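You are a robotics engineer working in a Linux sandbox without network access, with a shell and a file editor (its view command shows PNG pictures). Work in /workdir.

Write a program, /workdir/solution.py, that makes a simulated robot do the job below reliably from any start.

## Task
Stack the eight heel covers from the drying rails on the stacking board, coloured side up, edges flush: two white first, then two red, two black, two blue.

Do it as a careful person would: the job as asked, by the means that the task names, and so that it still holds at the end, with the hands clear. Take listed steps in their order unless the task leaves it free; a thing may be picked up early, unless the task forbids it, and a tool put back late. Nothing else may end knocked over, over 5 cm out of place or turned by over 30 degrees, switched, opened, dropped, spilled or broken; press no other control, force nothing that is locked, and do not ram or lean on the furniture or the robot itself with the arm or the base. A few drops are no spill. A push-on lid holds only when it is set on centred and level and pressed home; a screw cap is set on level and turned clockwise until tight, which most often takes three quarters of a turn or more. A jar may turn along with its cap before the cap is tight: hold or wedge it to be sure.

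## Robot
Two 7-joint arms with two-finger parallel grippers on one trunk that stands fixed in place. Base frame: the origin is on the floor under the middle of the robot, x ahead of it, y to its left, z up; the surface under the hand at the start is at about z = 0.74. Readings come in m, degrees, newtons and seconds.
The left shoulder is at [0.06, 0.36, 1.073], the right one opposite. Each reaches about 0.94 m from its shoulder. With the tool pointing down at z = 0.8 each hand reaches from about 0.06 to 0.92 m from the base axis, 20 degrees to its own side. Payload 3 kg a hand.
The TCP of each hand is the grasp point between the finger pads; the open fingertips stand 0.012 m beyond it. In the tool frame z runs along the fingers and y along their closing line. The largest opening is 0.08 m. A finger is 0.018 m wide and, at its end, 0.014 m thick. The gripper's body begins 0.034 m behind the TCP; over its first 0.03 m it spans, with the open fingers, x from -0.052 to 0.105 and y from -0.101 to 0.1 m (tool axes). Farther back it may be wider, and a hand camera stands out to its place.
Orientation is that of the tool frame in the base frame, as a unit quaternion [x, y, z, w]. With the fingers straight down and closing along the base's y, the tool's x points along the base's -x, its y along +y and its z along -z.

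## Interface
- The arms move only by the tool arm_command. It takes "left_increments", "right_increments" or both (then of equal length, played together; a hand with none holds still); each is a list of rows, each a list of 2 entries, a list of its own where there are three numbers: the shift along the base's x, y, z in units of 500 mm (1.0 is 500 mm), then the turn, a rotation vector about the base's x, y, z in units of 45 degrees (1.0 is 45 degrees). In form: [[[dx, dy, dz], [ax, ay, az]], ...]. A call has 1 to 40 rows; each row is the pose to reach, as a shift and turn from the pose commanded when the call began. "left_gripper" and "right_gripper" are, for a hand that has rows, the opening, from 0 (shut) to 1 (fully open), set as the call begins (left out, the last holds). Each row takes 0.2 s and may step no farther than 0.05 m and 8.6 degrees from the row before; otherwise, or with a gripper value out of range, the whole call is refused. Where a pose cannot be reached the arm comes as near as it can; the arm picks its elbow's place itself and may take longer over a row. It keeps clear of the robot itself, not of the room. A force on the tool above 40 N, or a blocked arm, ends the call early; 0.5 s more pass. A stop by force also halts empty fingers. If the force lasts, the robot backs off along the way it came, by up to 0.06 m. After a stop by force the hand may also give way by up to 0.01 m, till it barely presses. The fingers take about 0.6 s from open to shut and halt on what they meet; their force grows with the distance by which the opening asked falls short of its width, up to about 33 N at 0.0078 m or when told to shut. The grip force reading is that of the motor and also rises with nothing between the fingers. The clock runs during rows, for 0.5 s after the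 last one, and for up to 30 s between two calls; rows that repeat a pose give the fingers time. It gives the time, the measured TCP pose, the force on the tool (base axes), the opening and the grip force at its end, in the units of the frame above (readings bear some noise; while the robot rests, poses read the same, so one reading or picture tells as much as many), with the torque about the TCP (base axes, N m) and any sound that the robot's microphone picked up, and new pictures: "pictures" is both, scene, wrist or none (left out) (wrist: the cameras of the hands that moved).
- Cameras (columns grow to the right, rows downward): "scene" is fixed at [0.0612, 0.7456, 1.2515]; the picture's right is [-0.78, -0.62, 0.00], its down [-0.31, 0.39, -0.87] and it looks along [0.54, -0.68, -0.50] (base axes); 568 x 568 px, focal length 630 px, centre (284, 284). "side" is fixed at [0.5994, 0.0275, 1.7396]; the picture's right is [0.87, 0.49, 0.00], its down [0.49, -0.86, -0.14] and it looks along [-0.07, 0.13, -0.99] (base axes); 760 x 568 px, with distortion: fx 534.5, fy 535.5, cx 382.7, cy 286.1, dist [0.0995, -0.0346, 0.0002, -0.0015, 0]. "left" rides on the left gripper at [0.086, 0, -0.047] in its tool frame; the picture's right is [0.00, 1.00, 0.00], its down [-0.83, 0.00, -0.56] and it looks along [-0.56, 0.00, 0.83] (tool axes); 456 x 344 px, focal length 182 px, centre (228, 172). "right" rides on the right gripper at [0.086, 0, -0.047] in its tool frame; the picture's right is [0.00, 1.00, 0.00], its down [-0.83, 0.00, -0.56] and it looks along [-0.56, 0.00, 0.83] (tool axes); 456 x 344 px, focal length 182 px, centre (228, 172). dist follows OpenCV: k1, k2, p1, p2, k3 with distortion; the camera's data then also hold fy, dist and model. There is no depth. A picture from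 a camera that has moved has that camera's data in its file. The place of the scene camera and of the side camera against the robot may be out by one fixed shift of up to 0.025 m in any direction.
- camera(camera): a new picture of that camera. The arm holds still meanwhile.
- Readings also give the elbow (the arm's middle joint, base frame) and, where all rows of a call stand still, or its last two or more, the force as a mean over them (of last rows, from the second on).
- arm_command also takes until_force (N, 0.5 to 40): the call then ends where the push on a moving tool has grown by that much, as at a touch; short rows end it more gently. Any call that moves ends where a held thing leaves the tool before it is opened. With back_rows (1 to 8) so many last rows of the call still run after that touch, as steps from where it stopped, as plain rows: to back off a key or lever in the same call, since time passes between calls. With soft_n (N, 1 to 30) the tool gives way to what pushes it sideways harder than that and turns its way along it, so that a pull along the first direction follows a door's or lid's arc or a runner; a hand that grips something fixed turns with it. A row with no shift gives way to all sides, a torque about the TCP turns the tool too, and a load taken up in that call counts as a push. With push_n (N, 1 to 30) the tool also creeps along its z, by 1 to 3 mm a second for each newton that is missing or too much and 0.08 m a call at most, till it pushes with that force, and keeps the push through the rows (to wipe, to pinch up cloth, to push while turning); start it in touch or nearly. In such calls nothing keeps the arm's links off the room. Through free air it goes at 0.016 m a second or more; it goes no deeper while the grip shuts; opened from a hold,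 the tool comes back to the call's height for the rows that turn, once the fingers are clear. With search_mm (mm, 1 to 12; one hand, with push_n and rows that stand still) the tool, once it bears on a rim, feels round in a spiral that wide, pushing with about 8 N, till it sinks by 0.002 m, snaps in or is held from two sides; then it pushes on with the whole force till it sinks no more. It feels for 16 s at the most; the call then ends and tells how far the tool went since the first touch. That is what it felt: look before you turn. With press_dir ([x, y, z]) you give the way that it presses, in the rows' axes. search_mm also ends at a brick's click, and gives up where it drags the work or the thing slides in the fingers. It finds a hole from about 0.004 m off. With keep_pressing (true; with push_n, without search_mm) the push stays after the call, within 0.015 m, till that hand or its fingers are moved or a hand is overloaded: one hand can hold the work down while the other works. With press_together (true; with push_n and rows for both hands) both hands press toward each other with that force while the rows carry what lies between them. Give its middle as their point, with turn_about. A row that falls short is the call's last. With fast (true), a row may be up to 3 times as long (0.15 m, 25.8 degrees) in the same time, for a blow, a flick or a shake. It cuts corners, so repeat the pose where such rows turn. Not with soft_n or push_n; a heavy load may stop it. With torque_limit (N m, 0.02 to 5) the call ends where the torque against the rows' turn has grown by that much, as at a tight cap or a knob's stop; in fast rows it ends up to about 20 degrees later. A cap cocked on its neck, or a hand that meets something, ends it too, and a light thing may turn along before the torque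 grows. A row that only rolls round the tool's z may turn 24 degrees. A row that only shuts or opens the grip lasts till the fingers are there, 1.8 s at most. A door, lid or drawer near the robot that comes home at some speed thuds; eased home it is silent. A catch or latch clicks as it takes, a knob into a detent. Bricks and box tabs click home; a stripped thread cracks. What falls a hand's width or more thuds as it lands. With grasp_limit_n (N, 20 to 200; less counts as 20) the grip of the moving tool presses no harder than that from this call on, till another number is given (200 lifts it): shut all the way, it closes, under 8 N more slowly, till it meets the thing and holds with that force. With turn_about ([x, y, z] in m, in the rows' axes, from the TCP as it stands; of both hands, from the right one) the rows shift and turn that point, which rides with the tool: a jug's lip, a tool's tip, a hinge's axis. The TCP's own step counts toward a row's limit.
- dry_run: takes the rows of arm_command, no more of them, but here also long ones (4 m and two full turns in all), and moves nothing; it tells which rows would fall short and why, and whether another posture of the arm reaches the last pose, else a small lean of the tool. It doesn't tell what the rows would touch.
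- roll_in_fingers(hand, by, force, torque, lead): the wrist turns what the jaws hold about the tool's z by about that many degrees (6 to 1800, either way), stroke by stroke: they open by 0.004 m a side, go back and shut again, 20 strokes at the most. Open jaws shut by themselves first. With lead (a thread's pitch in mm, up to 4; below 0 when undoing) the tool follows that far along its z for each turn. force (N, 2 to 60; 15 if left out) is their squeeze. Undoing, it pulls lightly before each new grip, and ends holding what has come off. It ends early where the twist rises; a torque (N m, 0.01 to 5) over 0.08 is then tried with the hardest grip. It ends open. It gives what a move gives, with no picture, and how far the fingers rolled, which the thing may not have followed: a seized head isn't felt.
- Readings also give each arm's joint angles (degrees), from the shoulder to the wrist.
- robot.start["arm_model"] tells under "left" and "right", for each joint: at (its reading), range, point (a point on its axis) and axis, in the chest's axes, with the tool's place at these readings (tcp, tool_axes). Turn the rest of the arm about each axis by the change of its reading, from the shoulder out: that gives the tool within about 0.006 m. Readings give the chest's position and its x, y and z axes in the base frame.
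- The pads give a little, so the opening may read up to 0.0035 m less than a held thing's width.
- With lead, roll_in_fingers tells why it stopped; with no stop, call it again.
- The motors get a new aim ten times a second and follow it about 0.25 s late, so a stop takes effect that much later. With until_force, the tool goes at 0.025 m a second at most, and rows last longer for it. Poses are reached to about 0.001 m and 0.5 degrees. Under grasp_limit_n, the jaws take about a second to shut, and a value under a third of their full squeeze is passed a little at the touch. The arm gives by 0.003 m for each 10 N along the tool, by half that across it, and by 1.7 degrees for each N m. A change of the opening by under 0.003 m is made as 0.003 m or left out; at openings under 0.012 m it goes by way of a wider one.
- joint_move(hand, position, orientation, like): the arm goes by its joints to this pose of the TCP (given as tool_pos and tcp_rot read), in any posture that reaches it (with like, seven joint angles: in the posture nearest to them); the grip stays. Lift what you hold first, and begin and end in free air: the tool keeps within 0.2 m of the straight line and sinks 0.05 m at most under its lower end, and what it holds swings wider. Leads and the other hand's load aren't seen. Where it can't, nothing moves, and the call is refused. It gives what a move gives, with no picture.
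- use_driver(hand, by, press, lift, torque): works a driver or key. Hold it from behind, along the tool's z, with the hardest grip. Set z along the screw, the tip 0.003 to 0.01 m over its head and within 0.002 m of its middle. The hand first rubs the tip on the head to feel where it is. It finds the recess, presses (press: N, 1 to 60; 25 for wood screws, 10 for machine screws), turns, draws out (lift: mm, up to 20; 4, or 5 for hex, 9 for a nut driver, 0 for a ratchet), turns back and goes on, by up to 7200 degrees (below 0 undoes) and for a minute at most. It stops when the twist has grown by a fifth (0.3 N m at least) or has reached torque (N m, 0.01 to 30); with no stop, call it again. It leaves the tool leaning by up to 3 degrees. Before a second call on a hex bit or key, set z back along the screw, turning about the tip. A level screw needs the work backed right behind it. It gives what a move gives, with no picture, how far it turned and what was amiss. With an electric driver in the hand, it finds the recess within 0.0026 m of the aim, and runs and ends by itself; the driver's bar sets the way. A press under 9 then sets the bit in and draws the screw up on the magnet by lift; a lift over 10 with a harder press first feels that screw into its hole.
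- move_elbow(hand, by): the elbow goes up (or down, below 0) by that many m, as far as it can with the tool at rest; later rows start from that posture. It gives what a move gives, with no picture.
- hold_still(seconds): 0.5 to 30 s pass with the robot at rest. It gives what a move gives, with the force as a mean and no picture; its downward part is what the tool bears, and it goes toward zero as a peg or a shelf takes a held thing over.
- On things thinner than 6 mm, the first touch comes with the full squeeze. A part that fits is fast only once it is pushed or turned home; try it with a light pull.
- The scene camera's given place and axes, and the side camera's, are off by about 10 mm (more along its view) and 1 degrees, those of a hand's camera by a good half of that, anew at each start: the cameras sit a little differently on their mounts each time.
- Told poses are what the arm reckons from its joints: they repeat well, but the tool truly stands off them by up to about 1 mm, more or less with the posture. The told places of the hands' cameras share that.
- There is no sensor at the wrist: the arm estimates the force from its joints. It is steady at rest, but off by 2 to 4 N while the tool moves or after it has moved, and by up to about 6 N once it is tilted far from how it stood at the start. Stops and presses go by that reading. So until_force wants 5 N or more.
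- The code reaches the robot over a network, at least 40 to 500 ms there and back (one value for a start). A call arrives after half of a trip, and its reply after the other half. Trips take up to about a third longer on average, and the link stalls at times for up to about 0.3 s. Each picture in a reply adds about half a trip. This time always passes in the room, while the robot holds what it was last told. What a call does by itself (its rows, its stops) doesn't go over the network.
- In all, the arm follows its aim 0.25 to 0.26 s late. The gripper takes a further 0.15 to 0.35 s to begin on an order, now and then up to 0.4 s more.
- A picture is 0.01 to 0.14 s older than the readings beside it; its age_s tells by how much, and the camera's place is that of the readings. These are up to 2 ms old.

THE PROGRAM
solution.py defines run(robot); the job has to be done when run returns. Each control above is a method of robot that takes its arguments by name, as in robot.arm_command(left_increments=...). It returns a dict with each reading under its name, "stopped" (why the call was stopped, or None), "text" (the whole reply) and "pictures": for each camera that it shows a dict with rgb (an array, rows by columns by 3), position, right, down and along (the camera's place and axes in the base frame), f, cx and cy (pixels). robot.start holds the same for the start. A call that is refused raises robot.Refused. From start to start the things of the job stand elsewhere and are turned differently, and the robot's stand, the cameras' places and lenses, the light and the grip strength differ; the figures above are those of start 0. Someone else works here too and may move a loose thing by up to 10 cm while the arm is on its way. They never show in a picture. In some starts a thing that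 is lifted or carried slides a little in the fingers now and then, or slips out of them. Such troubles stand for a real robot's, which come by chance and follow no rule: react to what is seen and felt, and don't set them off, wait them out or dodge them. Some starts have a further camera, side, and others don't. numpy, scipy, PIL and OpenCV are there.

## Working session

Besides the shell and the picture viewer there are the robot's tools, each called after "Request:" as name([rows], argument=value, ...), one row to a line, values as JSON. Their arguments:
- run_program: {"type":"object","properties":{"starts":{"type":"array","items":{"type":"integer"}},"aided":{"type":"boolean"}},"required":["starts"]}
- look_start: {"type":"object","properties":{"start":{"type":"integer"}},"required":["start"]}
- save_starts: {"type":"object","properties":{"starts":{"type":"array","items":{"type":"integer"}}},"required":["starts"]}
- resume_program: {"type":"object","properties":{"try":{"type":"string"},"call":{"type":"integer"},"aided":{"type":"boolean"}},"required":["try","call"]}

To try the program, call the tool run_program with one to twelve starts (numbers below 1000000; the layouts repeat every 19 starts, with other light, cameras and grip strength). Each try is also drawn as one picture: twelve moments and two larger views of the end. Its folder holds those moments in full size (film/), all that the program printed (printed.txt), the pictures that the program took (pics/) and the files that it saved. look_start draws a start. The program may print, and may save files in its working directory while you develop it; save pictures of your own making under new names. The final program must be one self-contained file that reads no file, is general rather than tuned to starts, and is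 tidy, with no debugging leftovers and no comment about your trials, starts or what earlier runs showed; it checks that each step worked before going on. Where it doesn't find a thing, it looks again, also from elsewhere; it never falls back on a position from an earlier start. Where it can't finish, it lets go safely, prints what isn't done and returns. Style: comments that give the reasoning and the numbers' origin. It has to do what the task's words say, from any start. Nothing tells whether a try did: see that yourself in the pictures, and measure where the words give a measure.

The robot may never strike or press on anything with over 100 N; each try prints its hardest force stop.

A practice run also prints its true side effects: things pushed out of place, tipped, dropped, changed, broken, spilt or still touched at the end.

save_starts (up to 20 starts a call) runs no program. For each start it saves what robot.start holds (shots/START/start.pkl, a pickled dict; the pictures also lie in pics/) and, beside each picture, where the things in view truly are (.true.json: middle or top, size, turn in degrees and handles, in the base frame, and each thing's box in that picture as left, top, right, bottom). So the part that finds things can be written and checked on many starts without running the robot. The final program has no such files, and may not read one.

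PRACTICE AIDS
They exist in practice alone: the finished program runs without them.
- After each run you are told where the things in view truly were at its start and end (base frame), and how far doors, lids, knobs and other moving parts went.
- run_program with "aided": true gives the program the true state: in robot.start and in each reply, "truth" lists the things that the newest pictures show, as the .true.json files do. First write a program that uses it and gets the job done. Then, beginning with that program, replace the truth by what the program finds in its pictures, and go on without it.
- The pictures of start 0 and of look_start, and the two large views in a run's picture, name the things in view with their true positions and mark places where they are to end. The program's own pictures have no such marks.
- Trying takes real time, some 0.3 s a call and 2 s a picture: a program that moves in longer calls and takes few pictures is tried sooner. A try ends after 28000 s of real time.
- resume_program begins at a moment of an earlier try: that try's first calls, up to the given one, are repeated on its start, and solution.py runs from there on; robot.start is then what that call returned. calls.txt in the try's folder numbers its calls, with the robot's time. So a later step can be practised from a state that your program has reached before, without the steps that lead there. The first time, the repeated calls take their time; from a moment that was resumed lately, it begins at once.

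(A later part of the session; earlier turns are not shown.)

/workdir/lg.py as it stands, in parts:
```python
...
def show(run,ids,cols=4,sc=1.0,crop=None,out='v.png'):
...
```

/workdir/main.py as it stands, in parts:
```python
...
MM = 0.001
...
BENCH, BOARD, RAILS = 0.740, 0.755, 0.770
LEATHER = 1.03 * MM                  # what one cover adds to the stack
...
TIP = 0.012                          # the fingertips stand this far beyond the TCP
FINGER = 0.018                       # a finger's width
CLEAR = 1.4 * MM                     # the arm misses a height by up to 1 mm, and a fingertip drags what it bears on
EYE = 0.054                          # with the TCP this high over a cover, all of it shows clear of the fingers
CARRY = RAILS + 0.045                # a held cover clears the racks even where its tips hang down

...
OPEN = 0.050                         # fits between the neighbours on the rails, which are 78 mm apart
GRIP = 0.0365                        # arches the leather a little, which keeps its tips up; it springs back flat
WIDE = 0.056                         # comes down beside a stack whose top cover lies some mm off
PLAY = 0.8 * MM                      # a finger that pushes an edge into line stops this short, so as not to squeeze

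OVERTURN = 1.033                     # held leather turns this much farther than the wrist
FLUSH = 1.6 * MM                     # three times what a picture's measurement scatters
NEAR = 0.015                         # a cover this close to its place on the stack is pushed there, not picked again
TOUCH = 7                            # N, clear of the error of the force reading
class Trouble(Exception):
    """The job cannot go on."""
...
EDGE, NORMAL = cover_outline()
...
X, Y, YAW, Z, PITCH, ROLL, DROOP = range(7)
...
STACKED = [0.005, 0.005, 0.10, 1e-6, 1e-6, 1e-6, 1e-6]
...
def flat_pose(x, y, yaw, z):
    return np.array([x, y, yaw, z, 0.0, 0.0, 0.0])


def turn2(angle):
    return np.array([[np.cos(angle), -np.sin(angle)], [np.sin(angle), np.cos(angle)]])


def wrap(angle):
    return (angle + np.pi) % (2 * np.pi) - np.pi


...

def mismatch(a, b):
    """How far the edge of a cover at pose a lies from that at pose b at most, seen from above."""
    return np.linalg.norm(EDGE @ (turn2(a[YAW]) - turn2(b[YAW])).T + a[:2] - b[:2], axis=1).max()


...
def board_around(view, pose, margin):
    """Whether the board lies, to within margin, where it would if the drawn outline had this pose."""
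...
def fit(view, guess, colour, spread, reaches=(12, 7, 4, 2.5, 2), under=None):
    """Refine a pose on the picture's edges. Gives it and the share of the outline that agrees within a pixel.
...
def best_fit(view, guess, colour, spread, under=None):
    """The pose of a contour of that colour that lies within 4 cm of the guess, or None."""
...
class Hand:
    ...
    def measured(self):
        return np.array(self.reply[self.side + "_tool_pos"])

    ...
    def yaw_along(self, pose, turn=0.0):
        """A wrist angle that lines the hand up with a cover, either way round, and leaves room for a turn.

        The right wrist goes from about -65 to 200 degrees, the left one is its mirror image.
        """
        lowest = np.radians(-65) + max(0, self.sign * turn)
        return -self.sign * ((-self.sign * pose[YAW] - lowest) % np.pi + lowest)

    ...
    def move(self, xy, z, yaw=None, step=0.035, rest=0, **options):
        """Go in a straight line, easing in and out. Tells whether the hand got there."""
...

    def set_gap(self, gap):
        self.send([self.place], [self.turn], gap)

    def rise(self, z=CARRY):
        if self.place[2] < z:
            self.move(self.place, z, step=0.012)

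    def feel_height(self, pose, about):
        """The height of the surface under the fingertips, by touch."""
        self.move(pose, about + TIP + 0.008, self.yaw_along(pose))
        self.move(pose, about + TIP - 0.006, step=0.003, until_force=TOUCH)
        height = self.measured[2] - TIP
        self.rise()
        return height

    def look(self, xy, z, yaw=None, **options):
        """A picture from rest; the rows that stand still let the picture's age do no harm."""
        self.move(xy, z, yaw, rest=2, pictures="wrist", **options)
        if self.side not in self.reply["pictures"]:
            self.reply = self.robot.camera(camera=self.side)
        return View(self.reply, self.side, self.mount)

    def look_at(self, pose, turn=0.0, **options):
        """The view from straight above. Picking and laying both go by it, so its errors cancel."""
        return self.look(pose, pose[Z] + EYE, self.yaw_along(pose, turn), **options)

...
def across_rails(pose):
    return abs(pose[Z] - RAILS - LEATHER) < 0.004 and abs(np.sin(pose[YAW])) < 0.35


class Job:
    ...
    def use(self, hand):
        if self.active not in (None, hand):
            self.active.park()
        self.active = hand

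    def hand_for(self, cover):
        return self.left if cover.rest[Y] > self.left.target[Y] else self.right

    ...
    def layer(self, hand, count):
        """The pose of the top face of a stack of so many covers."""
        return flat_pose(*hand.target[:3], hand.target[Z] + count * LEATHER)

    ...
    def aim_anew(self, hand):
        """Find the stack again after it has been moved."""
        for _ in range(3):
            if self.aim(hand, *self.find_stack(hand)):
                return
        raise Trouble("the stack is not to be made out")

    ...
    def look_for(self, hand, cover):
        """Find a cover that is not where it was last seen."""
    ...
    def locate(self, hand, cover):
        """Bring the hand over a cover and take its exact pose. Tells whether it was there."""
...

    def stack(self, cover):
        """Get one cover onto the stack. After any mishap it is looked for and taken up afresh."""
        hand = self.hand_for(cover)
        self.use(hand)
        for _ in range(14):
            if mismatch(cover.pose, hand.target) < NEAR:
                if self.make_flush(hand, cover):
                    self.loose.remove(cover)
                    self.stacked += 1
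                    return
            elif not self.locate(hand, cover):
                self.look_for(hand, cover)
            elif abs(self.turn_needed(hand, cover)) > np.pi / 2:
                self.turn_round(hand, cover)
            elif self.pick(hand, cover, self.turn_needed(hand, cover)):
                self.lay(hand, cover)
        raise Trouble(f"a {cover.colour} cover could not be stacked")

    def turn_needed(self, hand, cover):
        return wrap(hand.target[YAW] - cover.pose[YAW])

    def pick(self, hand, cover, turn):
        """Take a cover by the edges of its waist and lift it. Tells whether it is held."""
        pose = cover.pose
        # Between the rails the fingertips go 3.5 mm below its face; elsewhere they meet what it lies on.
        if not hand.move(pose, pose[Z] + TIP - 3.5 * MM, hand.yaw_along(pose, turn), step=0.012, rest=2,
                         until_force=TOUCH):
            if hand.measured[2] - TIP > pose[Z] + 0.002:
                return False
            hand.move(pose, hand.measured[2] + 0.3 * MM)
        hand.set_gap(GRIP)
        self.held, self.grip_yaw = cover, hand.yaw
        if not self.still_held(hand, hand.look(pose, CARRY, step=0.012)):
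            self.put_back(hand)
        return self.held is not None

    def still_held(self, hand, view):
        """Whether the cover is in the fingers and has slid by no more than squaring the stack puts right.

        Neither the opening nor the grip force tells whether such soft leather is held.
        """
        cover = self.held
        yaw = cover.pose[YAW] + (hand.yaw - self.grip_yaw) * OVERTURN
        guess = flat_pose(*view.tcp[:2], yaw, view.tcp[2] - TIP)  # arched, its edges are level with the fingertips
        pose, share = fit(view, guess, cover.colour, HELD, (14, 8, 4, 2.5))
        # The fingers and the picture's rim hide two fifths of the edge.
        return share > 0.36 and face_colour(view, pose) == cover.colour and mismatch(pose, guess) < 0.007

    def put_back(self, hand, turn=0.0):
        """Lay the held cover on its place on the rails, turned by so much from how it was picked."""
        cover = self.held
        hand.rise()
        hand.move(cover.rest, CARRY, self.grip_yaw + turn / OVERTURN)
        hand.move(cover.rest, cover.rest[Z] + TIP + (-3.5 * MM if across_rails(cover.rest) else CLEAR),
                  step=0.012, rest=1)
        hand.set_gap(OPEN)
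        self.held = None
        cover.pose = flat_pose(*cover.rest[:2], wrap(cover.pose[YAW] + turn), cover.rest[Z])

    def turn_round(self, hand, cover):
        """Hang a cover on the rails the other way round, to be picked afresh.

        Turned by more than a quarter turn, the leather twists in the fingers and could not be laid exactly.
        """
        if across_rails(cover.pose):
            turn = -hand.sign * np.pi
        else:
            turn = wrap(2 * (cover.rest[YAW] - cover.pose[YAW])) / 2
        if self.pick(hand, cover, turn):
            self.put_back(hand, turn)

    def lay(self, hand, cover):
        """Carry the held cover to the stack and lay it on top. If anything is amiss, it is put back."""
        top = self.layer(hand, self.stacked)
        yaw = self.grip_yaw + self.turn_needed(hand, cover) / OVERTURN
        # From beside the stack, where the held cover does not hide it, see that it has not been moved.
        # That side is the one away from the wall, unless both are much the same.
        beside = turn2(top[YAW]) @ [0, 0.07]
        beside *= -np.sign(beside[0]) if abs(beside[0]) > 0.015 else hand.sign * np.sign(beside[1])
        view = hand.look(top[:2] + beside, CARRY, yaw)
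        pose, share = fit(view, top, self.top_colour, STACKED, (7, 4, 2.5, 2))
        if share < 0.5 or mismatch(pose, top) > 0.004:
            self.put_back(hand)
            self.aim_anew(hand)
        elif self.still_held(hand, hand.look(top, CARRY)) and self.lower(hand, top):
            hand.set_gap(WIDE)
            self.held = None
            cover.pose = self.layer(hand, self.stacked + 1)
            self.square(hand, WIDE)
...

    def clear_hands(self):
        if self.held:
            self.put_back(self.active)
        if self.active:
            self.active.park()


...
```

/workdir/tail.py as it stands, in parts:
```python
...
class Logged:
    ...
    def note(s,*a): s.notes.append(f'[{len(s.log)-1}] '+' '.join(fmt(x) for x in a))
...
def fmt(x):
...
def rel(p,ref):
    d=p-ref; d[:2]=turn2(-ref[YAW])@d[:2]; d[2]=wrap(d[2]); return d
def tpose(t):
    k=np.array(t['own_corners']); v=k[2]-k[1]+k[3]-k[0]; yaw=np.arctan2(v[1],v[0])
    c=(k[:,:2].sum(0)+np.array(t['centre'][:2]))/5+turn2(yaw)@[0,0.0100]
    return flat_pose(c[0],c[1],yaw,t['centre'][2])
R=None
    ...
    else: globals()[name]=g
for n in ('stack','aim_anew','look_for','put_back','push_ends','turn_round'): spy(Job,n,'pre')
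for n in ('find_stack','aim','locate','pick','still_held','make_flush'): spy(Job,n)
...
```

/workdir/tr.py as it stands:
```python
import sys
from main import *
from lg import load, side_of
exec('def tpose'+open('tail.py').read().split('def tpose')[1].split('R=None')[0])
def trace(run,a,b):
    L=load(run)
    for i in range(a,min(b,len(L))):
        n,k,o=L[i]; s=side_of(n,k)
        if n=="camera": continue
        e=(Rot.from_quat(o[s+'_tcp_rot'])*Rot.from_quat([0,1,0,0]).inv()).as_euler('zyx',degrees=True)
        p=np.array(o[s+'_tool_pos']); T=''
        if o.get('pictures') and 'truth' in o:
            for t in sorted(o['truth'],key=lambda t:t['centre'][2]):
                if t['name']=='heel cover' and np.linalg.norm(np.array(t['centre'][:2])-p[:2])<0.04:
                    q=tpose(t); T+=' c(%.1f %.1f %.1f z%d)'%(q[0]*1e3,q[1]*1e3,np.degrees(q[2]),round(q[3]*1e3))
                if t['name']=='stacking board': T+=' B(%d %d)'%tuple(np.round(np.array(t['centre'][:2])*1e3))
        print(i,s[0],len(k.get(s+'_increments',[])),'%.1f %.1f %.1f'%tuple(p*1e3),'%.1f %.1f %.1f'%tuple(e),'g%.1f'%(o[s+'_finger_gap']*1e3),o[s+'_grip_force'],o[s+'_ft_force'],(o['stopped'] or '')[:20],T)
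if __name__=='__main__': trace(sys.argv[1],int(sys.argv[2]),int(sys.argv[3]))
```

```bash
cd /workdir && python - <<'E'
s=open('main.py').read()
def cut(s,a,b,new):
    i=s.index(a); j=s.index(b,i); return s[:i]+new+s[j:]
s=cut(s,'    def stack(self, cover):','    def still_held(','''    def stack(self, cover):
        """Get one cover onto the stack. After any mishap it is looked for and taken up afresh."""
        hand = self.hand_for(cover)
        self.use(hand)
        for _ in range(14):
            if mismatch(cover.pose, hand.target) < NEAR and self.make_flush(hand, cover):
                self.loose.remove(cover)
                self.stacked += 1
                return
            if not self.locate(hand, cover):
                self.look_for(hand, cover)
                continue
            turn, direct = self.next_turn(hand, cover)
            if self.pick(hand, cover, turn):
                if direct:
                    self.lay(hand, cover, turn)
                else:
                    self.put_back(hand, turn)
        raise Trouble(f"a {cover.colour} cover could not be stacked")

    def next_turn(self, hand, cover):
        """By how much to turn a cover next, and whether it can then go straight onto the stack.

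        Turned by more than a quarter turn, the leather twists in the fingers and cannot be laid exactly.
        So it is first hung on the rails the other way round and picked afresh, as is one that has strayed.
        """
        needed = wrap(hand.target[YAW] - cover.pose[YAW])
        if across_rails(cover.rest) and not across_rails(cover.pose):
            return wrap(2 * (cover.rest[YAW] - cover.pose[YAW])) / 2, False
        if abs(needed) <= np.pi / 2:
            return needed, True
        return (-hand.sign * np.pi if across_rails(cover.pose) else np.sign(needed) * np.pi / 2), False

    def pick(self, hand, cover, turn):
        """Take a cover by the edges of its waist and lift it. Tells whether it is held."""
        pose = cover.pose
        # On the rails the fingertips go a little below its face; elsewhere they feel for what it lies on.
        depth = DEPTH if pose[Z] > RAILS - 0.003 else 0.010
        if not hand.move(pose, pose[Z] + TIP - depth, hand.yaw_along(pose, turn), step=0.012, rest=2,
                         until_force=TOUCH):
            if hand.measured[2] - TIP > pose[Z] + 0.004:
                return False
            hand.move(pose, hand.measured[2] + 0.3 * MM)
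        hand.set_gap(GRIP)
        self.held, self.grip_yaw = cover, hand.yaw
        if not self.still_held(hand, hand.look(pose, CARRY, step=0.012)):
            self.put_back(hand, 0.0 if across_rails(pose) else turn)
        return self.held is not None

''')
s=cut(s,'    def put_back(','    def clear_hands(','''    def put_back(self, hand, turn=0.0):
        """Lay the held cover on its resting place, turned by so much from how it was picked."""
        cover = self.held
        hand.rise()
        hand.move(cover.rest, CARRY, self.grip_yaw + turn / OVERTURN)
        hand.move(cover.rest, cover.rest[Z] + TIP + (-DEPTH if across_rails(cover.rest) else CLEAR),
                  step=0.012, rest=1)
        hand.set_gap(OPEN)
        self.held = None
        cover.pose = flat_pose(*cover.rest[:2], wrap(cover.pose[YAW] + turn), cover.rest[Z])

    def lay(self, hand, cover, turn):
        """Carry the held cover to the stack and lay it on top. If anything is amiss, it is put back."""
        top = self.layer(hand, self.stacked)
        # From beside the stack, where the held cover does not hide it, see that it has not been moved.
        # That side is the one away from the wall, unless both are much the same.
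        beside = turn2(top[YAW]) @ [0, 0.07]
        beside *= -np.sign(beside[0]) if abs(beside[0]) > 0.015 else hand.sign * np.sign(beside[1])
        view = hand.look(top[:2] + beside, CARRY, self.grip_yaw + turn / OVERTURN)
        pose, share = fit(view, top, self.top_colour, STACKED, (7, 4, 2.5, 2))
        if share < 0.5 or mismatch(pose, top) > 0.004:
            self.put_back(hand)
            self.aim_anew(hand)
        elif self.still_held(hand, hand.look(top, CARRY)) and self.lower(hand, top):
            hand.set_gap(OPEN)
            self.held = None
            cover.pose = self.layer(hand, self.stacked + 1)
        else:
            self.put_back(hand)

    def lower(self, hand, top):
        return hand.move(point_of(top, 0, SPRING), top[Z] + TIP + CLEAR + 0.5 * MM, step=0.012, rest=2)

    def make_flush(self, hand, cover):
        """See that the cover lies on the stack and flush with it, and push it into line if not."""
        wanted = self.layer(hand, self.stacked + 1)
        under = wanted if cover.colour == self.top_colour else None
        for tries_left in range(3, -1, -1):
            hand.rise(ABOVE_RAILS)
            view = hand.look_at(wanted, gap=OPEN)
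            if not board_around(view, wanted, 0.006):
                self.aim_anew(hand)
                self.look_for(hand, cover)
                return False
            pose = best_fit(view, wanted, cover.colour, STACKED, under)
            if pose is None:
                raise Trouble(f"a {cover.colour} cover is lost")
            cover.pose, off = pose, mismatch(pose, wanted)
            if not self.stacked and off < 2 * FLUSH:
                for each in (self.left, self.right):  # the others are to be flush with this one, not with the line
                    each.target[:3] += (pose - wanted)[:3]
                return True
            if off < FLUSH or off > NEAR or not tries_left:
                return off < 2 * FLUSH
            self.push_into_line(hand, off + 0.005)

    def push_into_line(self, hand, room):
        """Push whatever sticks out of the stack by less than room back to its edge.

        The pushes are slow and from one side at a time, since a squeeze flings such light things round.
        """
        low = hand.target[Z] + TIP + CLEAR

        def push(gap, start, *ends):
            hand.move(point_of(hand.target, *start), ABOVE_RAILS, gap=gap, rest=2)
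            hand.move(hand.place, low, step=0.012)
            for end in (*ends, start):
                hand.move(point_of(hand.target, *end), low, step=0.004, rest=1)
            hand.rise(ABOVE_RAILS)

        x, y = EDGE[EDGE[:, 0].argmax()] + [FINGER / 2, 0]
        for sign in (-1, 1):  # the ends, with the shut fingers
            push(0.0, (sign * (x + room), y), (sign * (x + PLAY), y))
        x = 0.045  # a push at one shoulder turns the cover about the other one, which so stays in line
        across = EDGE[np.abs(EDGE[:, 0] - x) < FINGER / 2 + MM, 1]
        y, room = (across.min() + across.max()) / 2, min(room, (0.08 - np.ptp(across)) / 2)
        for sign in (-1, 1):  # the shoulders, with either open finger in turn
            push(np.ptp(across) + 2 * room, (sign * x, y), (sign * x, y + room - PLAY), (sign * x, y - room + PLAY))

''')
s=s.replace('''def mismatch(a, b):''','''def point_of(pose, x, y):
    return pose[:2] + turn2(pose[YAW]) @ [x, y]


def mismatch(a, b):''')
s=s.replace('''WIDE = 0.056                         # comes down beside a stack whose top cover lies some mm off
''','''DEPTH = 3.5 * MM                     # how far the fingertips reach below a cover's face when they take it
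SPRING = 0.8 * MM                    # as it springs flat, it shifts by this much toward its hollow edge
''')
s=s.replace('''CARRY = RAILS + 0.045 ''','''ABOVE_RAILS = RAILS + TIP + 0.010    # the empty hand clears the racks
CARRY = RAILS + 0.045 ''')
open('main.py','w').write(s)
t=open('tail.py').read()
t=t.replace("'put_back','push_ends','turn_round'","'put_back','push_into_line'")
open('tail.py','w').write(t)
E
cat > x1.py <<'E'
# experiment: injected laying errors, truth after each stage, height by touch
def layers(job,hand,tag):
    o=R.log[-1][2]
    if not o['pictures']: o=R.camera(camera=hand.side)
    T=[t for t in o.get('truth',[]) if t['name']=='heel cover' and np.linalg.norm(np.array(t['centre'][:2])-hand.target[:2])<0.04]
    T.sort(key=lambda t:t['centre'][2]+np.mean(np.array(t['own_corners'])[:,2]))
    R.note('  TRUE',tag,' '.join(fmt(rel(tpose(t),hand.target)[:3]) for t in T[-3:]),[t['centre'][:2] for t in o.get('truth',[]) if t['name']=='stacking board'].__repr__())
ERR=[(0,0,0),(5,0,0),(0,0,0),(0,0,4),(0,4,0),(-6,2,-3),(0,0,0),(3,0,-2)]
def lower(self,hand,top):
    e=ERR[self.stacked]; R.note('  inject',str(e))
    return hand.move(point_of(top,e[0]*MM,e[1]*MM+SPRING),top[Z]+TIP+CLEAR+0.5*MM,hand.yaw+np.radians(e[2]),step=0.012,rest=2)
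Job.lower=lower
_sq=Job.push_into_line
def square(self,hand,gap):
    layers(self,hand,'before'); _sq(self,hand,gap)
Job.push_into_line=square
_mf=Job.make_flush
def mf(self,hand,cover):
    ok=_mf(self,hand,cover); layers(self,hand,'final')
    if ok:
        hand.set_gap(0.0); z=hand.feel_height(hand.target,hand.target[Z]+(self.stacked+1)*LEATHER)
        R.note('  HEIGHT',self.stacked+1,float((z-hand.target[Z])*1e3)); layers(self,hand,'touched')
    return ok
Job.make_flush=mf
E
cat main.py tail.py x1.py > solution.py
```

```text
(no output)
```

Request:
run_program(starts=[22], aided=true)

```text
start 22: the program ran to its end; ended at 805 s after 352 calls; force stops 4, the hardest at 47 N; side effects: none; picture: runs/011_start22/film.png
truly, at the start (base frame, m): heel cover middle [0.595, 0.295, 0.77], its own corners [[0.564, 0.317, 0.771], [0.538, 0.272, 0.77], [0.652, 0.272, 0.77], [0.626, 0.317, 0.771]], 100% lying open; heel cover middle [0.595, -0.157, 0.77], its own corners [[0.564, -0.135, 0.771], [0.538, -0.18, 0.77], [0.652, -0.18, 0.77], [0.626, -0.135, 0.771]], 100% lying open; heel cover middle [0.595, 0.373, 0.77], its own corners [[0.564, 0.395, 0.771], [0.538, 0.35, 0.77], [0.652, 0.35, 0.77], [0.626, 0.395, 0.771]], 100% lying open; heel cover middle [0.595, -0.313, 0.77], its own corners [[0.564, -0.291, 0.771], [0.538, -0.336, 0.77], [0.652, -0.336, 0.77], [0.626, -0.291, 0.771]], 100% lying open; heel cover middle [0.595, 0.139, 0.77], its own corners [[0.564, 0.161, 0.771], [0.538, 0.116, 0.77], [0.652, 0.116, 0.77], [0.626, 0.161, 0.771]], 100% lying open; heel cover middle [0.595, -0.235, 0.77], its own corners [[0.564, -0.213, 0.771], [0.538, -0.258, 0.77], [0.652, -0.258, 0.77], [0.626, -0.213, 0.771]], 100% lying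 open; heel cover middle [0.595, 0.217, 0.77], its own corners [[0.564, 0.239, 0.771], [0.538, 0.194, 0.77], [0.652, 0.194, 0.77], [0.626, 0.239, 0.771]], 100% lying open; heel cover middle [0.595, -0.391, 0.77], its own corners [[0.564, -0.369, 0.771], [0.538, -0.414, 0.77], [0.652, -0.414, 0.77], [0.626, -0.369, 0.771]], 100% lying open; stacking board middle [0.652, 0.006, 0.747], turned -60.0 degrees
truly, at the end (base frame, m): heel cover middle [0.652, 0.003, 0.757], its own corners [[0.614, 0.007, 0.756], [0.613, -0.046, 0.756], [0.713, 0.011, 0.757], [0.668, 0.037, 0.756]], 100% lying open; heel cover middle [0.654, 0.004, 0.756], its own corners [[0.616, 0.008, 0.756], [0.615, -0.044, 0.756], [0.715, 0.011, 0.756], [0.67, 0.038, 0.756]], 100% lying open; heel cover middle [0.652, 0.003, 0.758], its own corners [[0.614, 0.007, 0.757], [0.613, -0.046, 0.757], [0.713, 0.011, 0.758], [0.668, 0.037, 0.757]], 100% lying open; heel cover middle [0.651, 0.002, 0.759], its own corners [[0.613, 0.005, 0.758], [0.613, -0.047, 0.759], [0.712, 0.011, 0.758], [0.666, 0.037, 0.758]], 100% lying open; heel cover middle [0.654, 0.004, 0.761], its own corners [[0.616, 0.009, 0.761], [0.614, -0.043, 0.761], [0.715, 0.011, 0.76], [0.67, 0.039, 0.761]], 100% lying open; heel cover middle [0.655, 0.004, 0.76], its own corners [[0.617, 0.009, 0.76], [0.617, -0.044, 0.76], [0.716, 0.012, 0.759], [0.671, 0.039, 0.76]], 100% lying open; heel cover middle [0.652, 0.004, 0.762], its own corners [[0.614, 0.008, 0.762], [0.614, -0.044, 0.762], [0.713, 0.013, 0.762], [0.667, 0.039, 0.762]], 100% lying open; heel cover middle [0.654, 0.006, 0.763], its own corners [[0.616, 0.011, 0.763], [0.614, -0.041, 0.763], [0.715, 0.012, 0.763], [0.671, 0.04, 0.763]], 100% lying open; stacking board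 middle [0.652, 0.006, 0.747], turned -59.0 degrees; silver trim plate middle [0.415, 0.74, 0.744], turned -112.0 degrees; white block heel middle [0.349, 0.81, 0.762], turned -98.0 degrees; white block heel middle [0.264, 0.81, 0.762], turned -65.0 degrees
All eight covers are stacked.
```

```bash
cd /workdir && grep -vE "still_held|pick ->|locate|contours|STOP|calib|find_stack" runs/011_start22/notes.txt | cut -c1-120 | tail -n +5 | head -120
```

```text
[27] > stack white(595.3 -147.4 -0.3 771.3 0.2 0.1 0.8)
[28]    fit tried white (-0.3 0.1 0.2 0.1 0.2 -0.2 0.0) 1.00 mm 0.4
[32]    fit lay wood (-0.1 -0.3 0.1 0.0 0.0 -0.0 -0.0) 0.79 mm 0.4
[33]   inject (0, 0, 0)
[37]    fit tried white (-0.0 0.3 -0.7 0.0 0.0 -0.0 -0.0) 1.00 mm 1.1
[37] make_flush -> True
[37]   TRUE final (0.3 -0.1 0.3) [[0.652, 0.006]]
[41]   HEIGHT 1 1.10
[42]   TRUE touched (1.4 0.0 -0.1) [[0.652, 0.006]]
[42] > stack white(595.2 304.9 -0.2 770.9 -0.0 0.1 0.4)
[44]    fit tried white (-0.2 -0.1 0.1 -0.1 0.2 -0.1 -0.1) 0.98 mm 0.3
[48]    fit lay white (0.8 0.1 -0.0 0.0 0.0 0.0 -0.0) 0.91 mm 0.9
[49]   inject (5, 0, 0)
[53]    fit tried white (5.5 1.6 -0.4 0.0 0.0 -0.0 -0.0) 0.98 mm 5.9
[53]   TRUE before (1.3 0.1 0.3) (4.9 1.0 0.0) [[0.652, 0.006]]
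[53] > push_into_line left 0.01
[76]    fit tried white (-0.6 0.6 0.2 0.0 -0.0 -0.0 -0.0) 1.00 mm 1.0
[76] make_flush -> True
[76]   TRUE final (1.0 -0.2 -0.1) (-1.1 0.3 0.5) [[0.652, 0.006]]
[80]   HEIGHT 2 2.60
[81]   TRUE touched (1.1 -0.5 -0.3) (-1.2 -0.3 0.3) [[0.652, 0.006]]
[81] > stack red(595.2 382.8 -0.0 771.0 -0.2 0.0 0.6)
[82]    fit tried red (-0.5 0.1 -0.1 0.4 0.1 -0.3 0.0) 0.98 mm 0.5
[86]    fit lay white (-0.7 0.1 0.2 0.0 0.0 0.0 -0.0) 0.92 mm 0.8
[87]   inject (0, 0, 0)
[91]    fit tried red (-0.1 0.7 -0.0 0.0 0.0 -0.0 -0.0) 0.99 mm 0.7
[91] make_flush -> True
[91]   TRUE final (1.1 -0.5 -0.3) (-1.2 -0.3 0.3) (-0.7 0.5 0.3) [[0.652, 0.006]]
[95]   HEIGHT 3 3.40
[96]   TRUE touched (1.7 -1.0 -0.1) (-0.7 -0.9 0.7) (-0.2 -0.2 0.5) [[0.652, 0.006]]
[96] > stack red(594.9 -303.4 -0.3 771.0 -0.2 -0.0 0.6)
[98]    fit tried red (-0.1 -0.1 0.2 0.2 0.2 -0.1 0.2) 1.00 mm 0.3
[102]    fit lay red (-0.9 0.5 0.1 -0.0 -0.0 -0.0 0.0) 0.77 mm 1.1
[103]   inject (0, 0, 4)
[107]    fit tried red (-0.4 1.4 3.9 0.0 0.0 -0.0 -0.0) 0.94 mm 6.3
[107]   TRUE before (-0.3 -0.7 0.8) (0.1 0.0 0.5) (-0.0 1.0 4.5) [[0.652, 0.006]]
[107] > push_into_line right 0.01
[134]    fit tried red (-0.8 -0.7 2.6 -0.0 0.0 0.0 -0.0) 0.98 mm 3.9
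[134]   TRUE before (0.3 -1.8 1.5) (0.4 -1.5 1.8) (-0.4 -0.9 3.1) [[0.652, 0.006]]
[134] > push_into_line right 0.01
[157]    fit tried red (-1.8 0.1 1.0 -0.0 0.0 0.0 -0.0) 1.00 mm 2.2
[157]   TRUE before (-0.7 -0.5 0.6) (-0.7 -0.5 0.6) (-1.2 -0.3 1.5) [[0.652, 0.006]]
[157] > push_into_line right 0.01
[180]    fit tried red (-2.4 -0.5 1.2 -0.0 -0.0 -0.0 -0.0) 1.00 mm 2.8
[180] make_flush -> True
[180]   TRUE final (-1.7 -1.1 0.8) (-1.6 -0.7 1.3) (-2.5 -0.5 1.8) [[0.652, 0.006]]
[184]   HEIGHT 4 4.30
[185]   TRUE touched (-1.7 -1.1 0.8) (-1.2 -0.5 1.2) (-2.0 -0.4 1.9) [[0.652, 0.006]]
[185] > stack black(595.0 -225.4 -0.2 770.9 -0.1 0.1 0.6)
[186]    fit tried black (-0.0 -0.2 0.2 0.2 0.1 0.2 -0.1) 0.96 mm 0.5
[190]    fit lay red (-2.5 -0.1 1.5 -0.0 -0.0 0.0 0.0) 0.80 mm 3.0
[191]   inject (0, 4, 0)
[195]    fit tried black (-0.0 4.8 -0.7 0.0 0.0 -0.0 -0.0) 1.00 mm 5.6
[195]   TRUE before (-1.2 -0.5 1.2) (-2.0 -0.4 1.9) (0.7 4.8 -0.4) [[0.652, 0.006]]
[195] > push_into_line right 0.01
[222]    fit tried black (0.1 -0.5 1.3 -0.0 -0.0 0.0 -0.0) 0.94 mm 2.1
[222]   TRUE before (-0.3 -0.8 1.5) (-1.0 -0.7 1.9) (0.4 -0.7 1.5) [[0.652, 0.006]]
[222] > push_into_line right 0.01
[245]    fit tried black (-0.6 -0.4 0.1 -0.0 0.0 0.0 -0.0) 0.98 mm 0.8
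[245] make_flush -> True
[245]   TRUE final (0.0 -0.6 0.3) (-0.9 -0.4 0.8) (-0.2 -0.5 0.5) [[0.652, 0.006]]
[249]   HEIGHT 5 5.30
[250]   TRUE touched (0.0 -0.6 0.3) (-0.3 -0.5 1.0) (0.3 -0.1 0.3) [[0.652, 0.006]]
[250] > stack black(595.0 147.9 -0.3 768.8 -0.2 -0.3 0.2)
[252]    fit tried black (0.3 1.1 0.4 -0.1 0.2 0.2 0.1) 0.99 mm 1.6
[256]    fit lay black (-0.3 -0.0 0.2 0.0 0.0 0.0 -0.0) 1.00 mm 0.4
[257]   inject (-6, 2, -3)
[261]    fit tried black (-1.3 0.2 -1.7 0.0 -0.0 0.0 0.0) 0.45 mm 3.0
[261]    fit tried black (-0.6 1.2 -1.3 -0.0 0.0 -0.0 -0.0) 0.96 mm 3.0
[261]    fit tried black (3.0 0.1 1.4 0.0 0.0 0.0 -0.0) 0.69 mm 4.1
[261]    fit tried black (-6.5 -0.2 1.2 -0.0 -0.0 -0.0 -0.0) 0.37 mm 6.9
[261]    fit tried black (0.2 2.1 1.2 0.0 0.0 -0.0 -0.0) 0.43 mm 3.5
[261]   TRUE before (-0.6 -0.7 1.0) (-0.0 -0.3 0.3) (-6.1 2.8 -3.5) [[0.652, 0.006]]
[261] > push_into_line left 0.02
[289]    fit tried black (1.9 -2.4 -1.0 0.0 0.0 -0.0 -0.0) 0.57 mm 3.9
[289]    fit tried black (-0.5 -1.4 1.1 -0.0 -0.0 0.0 0.0) 0.82 mm 2.8
[289]    fit tried black (0.4 -0.6 -1.0 0.0 0.0 -0.0 0.0) 0.55 mm 1.8
[289]    fit tried black (-19.2 -4.2 15.6 -0.0 -0.0 0.0 0.0) 0.85 mm 25.9
[289]    fit tried black (6.6 1.4 -0.5 0.0 0.0 0.0 -0.0) 0.38 mm 6.9
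[289]   TRUE before (10.5 -3.4 -3.8) (11.0 -3.4 -4.1) (11.0 -1.7 -8.1) [[0.652, 0.006]]
[289] > push_into_line left 0.02
[315]    fit tried black (-0.1 -0.6 -0.7 0.0 0.0 -0.0 -0.0) 0.90 mm 1.5
[315] make_flush -> True
[315]   TRUE final (-2.9 -0.8 0.7) (2.7 -1.3 -0.4) (1.3 -0.2 -1.6) [[0.652, 0.006]]
[319]   HEIGHT 6 6.50
[320]   TRUE touched (-2.9 -0.8 0.7) (2.7 -1.3 -0.4) (1.3 -0.2 -1.6) [[0.652, 0.006]]
[320] > stack blue(594.9 226.7 -0.2 770.5 -0.2 0.1 0.8)
[321]    fit tried blue (0.2 0.2 0.2 -0.3 0.2 -0.2 0.1) 0.98 mm 0.5
[325]    fit lay black (1.5 -0.1 -1.4 -0.0 -0.0 0.0 0.0) 0.93 mm 2.2
[326]   inject (0, 0, 0)
[330]    fit tried blue (-0.0 0.6 -0.1 0.0 0.0 -0.0 -0.0) 0.98 mm 0.8
[330] make_flush -> True
[330]   TRUE final (2.7 -1.3 -0.4) (1.3 -0.2 -1.6) (-0.5 0.4 0.1) [[0.652, 0.006]]
[334]   HEIGHT 7 7.10
[335]   TRUE touched (2.0 -1.0 -0.3) (1.1 -0.1 -1.4) (-0.9 0.6 0.5) [[0.652, 0.006]]
[335] > stack blue(594.8 -382.1 -0.2 770.2 -0.1 0.0 1.1)
[337]    fit tried blue (0.2 0.9 0.1 -0.1 0.1 -0.1 -0.0) 1.00 mm 1.1
[341]    fit lay blue (-1.2 1.2 -0.2 0.0 0.0 -0.0 -0.0) 0.79 mm 2.0
[342]   inject (3, 0, -2)
[346]    fit tried blue (-0.7 0.7 -0.4 0.0 0.0 0.0 0.0) 1.00 mm 1.5
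[346] make_flush -> True
[346]   TRUE final (1.4 0.1 -1.4) (-0.4 0.7 0.3) (2.6 1.1 -2.0) [[0.652, 0.006]]
[350]   HEIGHT 8 8.10
[351]   TRUE touched (1.3 -0.0 -1.1) (-0.6 0.8 0.5) (2.4 1.2 -1.9) [[0.652, 0.006]]
[352] clock 805.30
```

```bash
cd /workdir && grep STOP runs/011_start22/notes.txt | grep -v "as much as" | cut -c1-130; python tr.py 011_start22 108 134 | cut -c1-100; python tr.py 011_start22 262 289 | cut -c1-100;  python -c "
from lg import *
show('011_start22',[107,134,261,289,315,346],cols=3,sc=1.5,crop=(60,0,400,300))"
```

```text
[115] STOP stopped in row 3 (right hand): the force on the tool passed its limit at 47 N (the readings are from
[203] STOP stopped in row 3 (right hand): the force on the tool passed its limit at 41 N (the readings are from
[270] STOP stopped in row 1 (left hand): the force on the tool passed its limit at 40 N (the readings are from 
[295] STOP stopped in row 10 (left hand): the force on the tool passed its limit at 40 N (the readings are from
108 r 7 577.7 -49.6 791.9 29.5 -0.2 0.1 g0.0 30.6 [-0.5, 0.1, 1.4]  
109 r 4 577.7 -49.3 768.0 29.5 -0.2 0.1 g0.0 30.6 [1.1, 0.4, 0.1]  
110 r 6 586.6 -43.8 768.5 29.5 -0.2 0.1 g0.0 30.6 [0.3, -1.2, 0.5]  
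111 r 6 578.4 -49.9 768.8 29.5 -0.2 0.1 g0.0 30.8 [0.4, 1.4, 2.2]  
112 r 4 577.6 -50.0 791.8 29.5 -0.2 0.1 g0.0 30.2 [1.2, -0.1, 0.3]  
113 r 11 735.5 40.2 790.9 28.5 -1.2 0.7 g0.0 30.1 [-6.8, -3.2, 0.4]  
114 r 3 736.8 40.9 790.6 28.1 -1.6 0.8 g0.0 30.2 [-17.7, -7.9, 1.7]  
115 r 3 739.4 42.5 787.5 26.9 -2.6 0.6 g0.0 0.0 [2.0, -0.3, 0.6] stopped in row 3 (ri 
116 r 11 727.2 34.3 770.7 27.2 0.4 0.0 g0.0 0.1 [1.0, 0.7, 0.9]  
117 r 2 727.2 35.2 768.6 27.2 0.4 0.0 g0.0 0.1 [1.9, 0.1, 1.2]  
118 r 6 736.9 40.5 768.0 26.4 -0.6 0.3 g0.0 0.2 [-4.9, -2.0, 3.2]  
119 r 4 735.4 41.4 790.1 26.8 -0.2 0.2 g0.0 0.0 [-2.7, 0.0, -3.0]  
120 r 1 736.2 40.6 791.0 26.5 -0.4 -0.3 g0.0 0.1 [-6.9, 0.9, -3.2]  
121 r 9 615.6 -21.0 793.7 27.1 0.4 -0.2 g64.5 0.0 [0.4, 0.7, 0.9]  
122 r 3 614.1 -19.8 792.5 26.6 -0.1 -0.2 g64.5 0.0 [0.3, 0.0, 1.4]  
123 r 4 613.9 -19.9 768.9 26.6 0.1 -0.2 g64.5 0.0 [-0.3, 1.2, 2.4]  
124 r 6 609.0 -10.0 768.8 26.6 -0.1 -0.2 g64.5 0.0 [0.4, -0.4, 1.0]  
125 r 10 619.4 -29.6 768.8 26.5 -0.1 -0.2 g64.5 0.0 [1.3, 0.1, -0.3]  
126 r 6 613.6 -19.8 768.6 26.6 -0.1 -0.2 g64.5 0.0 [0.6, -0.2, 0.3]  
127 r 4 613.9 -19.6 791.9 26.6 -0.1 -0.2 g64.5 0.0 [0.2, 0.7, -0.4]  
128 r 7 691.9 24.2 791.8 26.6 -0.1 -0.2 g64.5 0.0 [0.0, 0.0, -0.2]  
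129 r 4 692.5 25.1 769.2 26.6 -0.1 -0.2 g64.5 0.1 [0.8, -0.1, 2.3]  
130 r 6 687.5 33.9 769.0 26.6 -0.1 -0.2 g64.5 0.0 [1.5, -0.2, -0.8]  
131 r 10 697.4 15.3 768.8 26.6 -0.1 -0.2 g64.5 0.1 [-0.6, 1.2, -0.8]  
132 r 6 692.9 24.9 769.3 26.6 -0.1 -0.2 g64.5 0.1 [2.3, -0.5, 0.1]  
133 r 4 692.4 24.8 792.3 26.6 -0.1 -0.2 g64.5 0.0 [1.5, 0.0, -0.5]  
262 l 7 574.5 -51.1 791.8 29.8 0.1 -0.1 g0.0 19.9 [1.3, -0.1, -0.3]  
263 l 4 574.2 -51.1 768.5 29.8 0.2 -0.1 g0.0 19.4 [0.8, 0.0, 0.4]  
264 l 7 586.9 -43.7 768.5 29.9 0.1 -0.1 g0.0 19.9 [0.7, -0.5, -1.1]  
265 l 7 574.8 -50.9 768.7 29.8 0.1 -0.1 g0.0 19.5 [1.2, 0.1, -0.3]  
266 l 4 574.6 -50.7 792.2 29.8 0.1 -0.1 g0.0 19.5 [0.8, -1.1, -0.5]  
267 l 11 737.8 41.5 790.7 29.0 -0.1 0.0 g0.0 19.7 [-5.4, -1.4, -1.6]  
268 l 3 738.3 41.8 790.6 28.6 -0.3 0.1 g0.0 20.0 [-11.3, -0.8, -1.7]  
269 l 3 740.4 42.0 774.5 28.2 -2.0 -1.4 g0.0 19.2 [-15.5, 3.6, 6.8]  
270 l 1 740.0 41.0 773.7 28.2 -1.6 -1.4 g0.0 0.1 [-0.1, -0.1, -0.8] stopped in row 1 (le 
271 l 7 727.1 35.9 768.6 28.5 0.3 0.3 g0.0 0.1 [1.3, -1.0, 0.9]  
272 l 7 738.7 41.4 768.3 27.9 0.2 0.3 g0.0 0.1 [-3.2, -1.3, 2.6]  
273 l 2 738.9 41.5 768.2 27.8 0.1 0.2 g0.0 0.1 [-6.4, -2.0, 1.9]  
274 l 4 738.5 43.5 788.0 28.0 0.3 0.4 g0.0 0.1 [-3.8, 0.3, -3.4]  
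275 l 1 739.2 42.8 791.5 27.7 0.1 -0.0 g0.0 0.0 [-4.4, 0.7, -3.1]  
276 l 9 617.7 -18.8 796.5 28.4 -0.3 -0.5 g73.3 0.1 [1.1, -0.7, -1.8]  
277 l 3 614.3 -19.2 791.6 27.9 0.3 -0.2 g73.3 0.0 [0.8, -1.2, -1.1]  
278 l 4 614.4 -19.2 768.1 27.9 0.3 -0.2 g73.3 0.0 [1.1, -1.1, -0.5]  
279 l 7 607.3 -6.5 768.1 27.9 0.3 -0.2 g73.3 0.1 [1.6, -0.3, -1.0]  
280 l 13 621.9 -32.0 768.1 27.9 0.3 -0.2 g73.3 0.2 [0.7, 0.4, 0.4]  
281 l 7 614.9 -19.6 768.2 27.9 0.3 -0.2 g73.3 0.0 [1.3, 0.2, -0.5]  
282 l 4 614.4 -19.3 791.5 27.9 0.3 -0.2 g73.3 0.0 [1.6, 0.2, -1.3]  
283 l 7 692.5 25.4 791.3 27.9 0.3 -0.1 g73.3 0.1 [-0.2, -0.5, -1.7]  
284 l 4 693.0 25.0 767.6 27.9 0.4 -0.1 g73.3 0.0 [0.7, 0.4, -0.5]  
285 l 7 685.4 37.8 767.8 27.9 0.2 -0.2 g73.3 0.2 [1.3, -0.2, -1.1]  
286 l 13 700.1 12.3 767.8 27.9 0.3 -0.1 g73.3 0.1 [0.6, -0.2, -1.4]  
287 l 7 693.0 25.1 767.9 27.9 0.2 -0.2 g73.3 0.0 [1.0, -0.7, -1.6]  
288 l 4 692.9 25.1 791.1 27.9 0.3 -0.1 g73.3 0.1 [0.2, -0.1, -2.0]  
```

View /workdir/v.png

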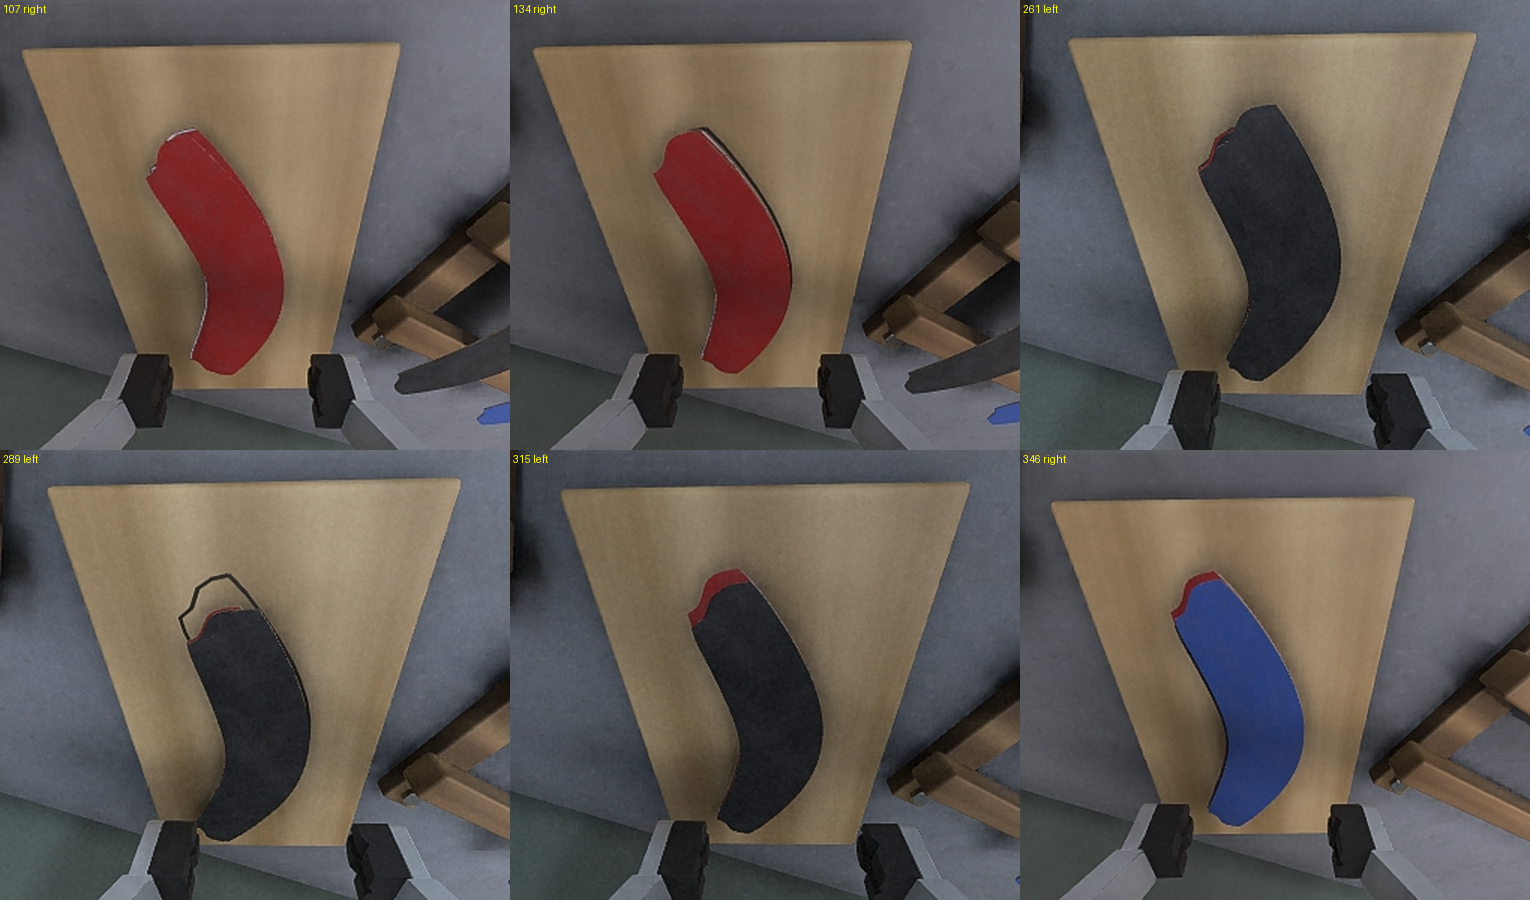

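```bash
cd /workdir && python - <<'E'
s=open('main.py').read()
def cut(s,a,b,new):
    i=s.index(a); j=s.index(b,i); return s[:i]+new+s[j:]
s=cut(s,'    def push_into_line(','    def clear_hands(','''    def shift_top(self, hand, pose, depth):
        """Take the top cover alone, with the fingertips by depth below its face, and lay it in its place."""
        z, yaw = pose[Z] + TIP - depth, hand.yaw
        hand.move(pose, z + 0.008, yaw + wrap(pose[YAW] - hand.target[YAW]), step=0.015)
        hand.settle(pose, z)
        hand.set_gap(GRIP)
        hand.rise(z + 0.006)
        hand.move(hand.target, z + 0.006, yaw, step=0.004)
        self.lower(hand, self.layer(hand, self.stacked))
        hand.set_gap(OPEN)

''')
s=s.replace('''        for tries_left in range(3, -1, -1):
            hand.rise(ABOVE_RAILS)
''','''        for depth in (0.6 * MM, 0.85 * MM, 1.0 * MM, None):
            hand.rise(ABOVE_RAILS)
''').replace('''            if off < FLUSH or off > NEAR or not tries_left:
                return off < 2 * FLUSH
            self.push_into_line(hand, off + 0.005)
''','''            if off < FLUSH or off > NEAR or depth is None:
                return off < 1.5 * FLUSH
            self.shift_top(hand, pose, depth)
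''').replace("if not self.stacked and off < 2 * FLUSH:","if not self.stacked and off < 1.5 * FLUSH:")
s=s.replace('''    def set_gap(self, gap):''','''    def settle(self, xy, z):
        """Reach a height more exactly than the arm does by itself, by aiming off by what it misses."""
        aim = z + 0.5 * MM
        for _ in range(6):
            self.move(xy, aim, step=0.004, rest=2)
            if abs(self.measured[2] - z) < 0.15 * MM:
                return
            aim -= 0.7 * (self.measured[2] - z)

    def set_gap(self, gap):''')
s=s.replace("FLUSH = 1.6 * MM                     # three times what a picture's measurement scatters","FLUSH = 2.2 * MM                     # about three times what laying and measuring scatter")
s=s.replace("SPRING = 0.8 * MM ","SPRING = 0.3 * MM ")
s=s.replace("top[Z] + TIP + CLEAR + 0.5 * MM","top[Z] + TIP + CLEAR").replace("CLEAR = 1.4 * MM ","CLEAR = 1.9 * MM ")
s=s.replace('''FINGER = 0.018                       # a finger's width
''','').replace('''PLAY = 0.8 * MM                      # a finger that pushes an edge into line stops this short, so as not to squeeze
''','')
s=s.replace("and mismatch(pose, guess) < 0.007","and mismatch(pose, guess) < 0.0035")
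open('main.py','w').write(s)
t=open('tail.py').read()
t=t.replace("'put_back','push_into_line'","'put_back','shift_top'")
open('tail.py','w').write(t)
x=open('x1.py').read()
x=x.replace("+CLEAR+0.5*MM","+CLEAR").replace("push_into_line","shift_top").replace("def square(self,hand,gap):","def square(self,hand,pose,d):").replace("_sq(self,hand,gap)","_sq(self,hand,pose,d)")
x=x.replace("e=ERR[self.stacked];","e=ERR[self.stacked]; ERR[self.stacked]=(0,0,0);")
x=x[:x.index("    if ok:")]+"    return ok\nJob.make_flush=mf\n"
x=x.replace("ERR=[(0,0,0),(5,0,0),(0,0,0),(0,0,4),(0,4,0),(-6,2,-3),(0,0,0),(3,0,-2)]","ERR=[(5,0,-3),(5,0,0),(-4,0,3),(0,0,4),(0,4,0),(-6,2,-3),(8,0,-5),(-4,0,3)]")
open('x1.py','w').write(x)
E
cat main.py tail.py x1.py > solution.py
```

```text
(no output)
```

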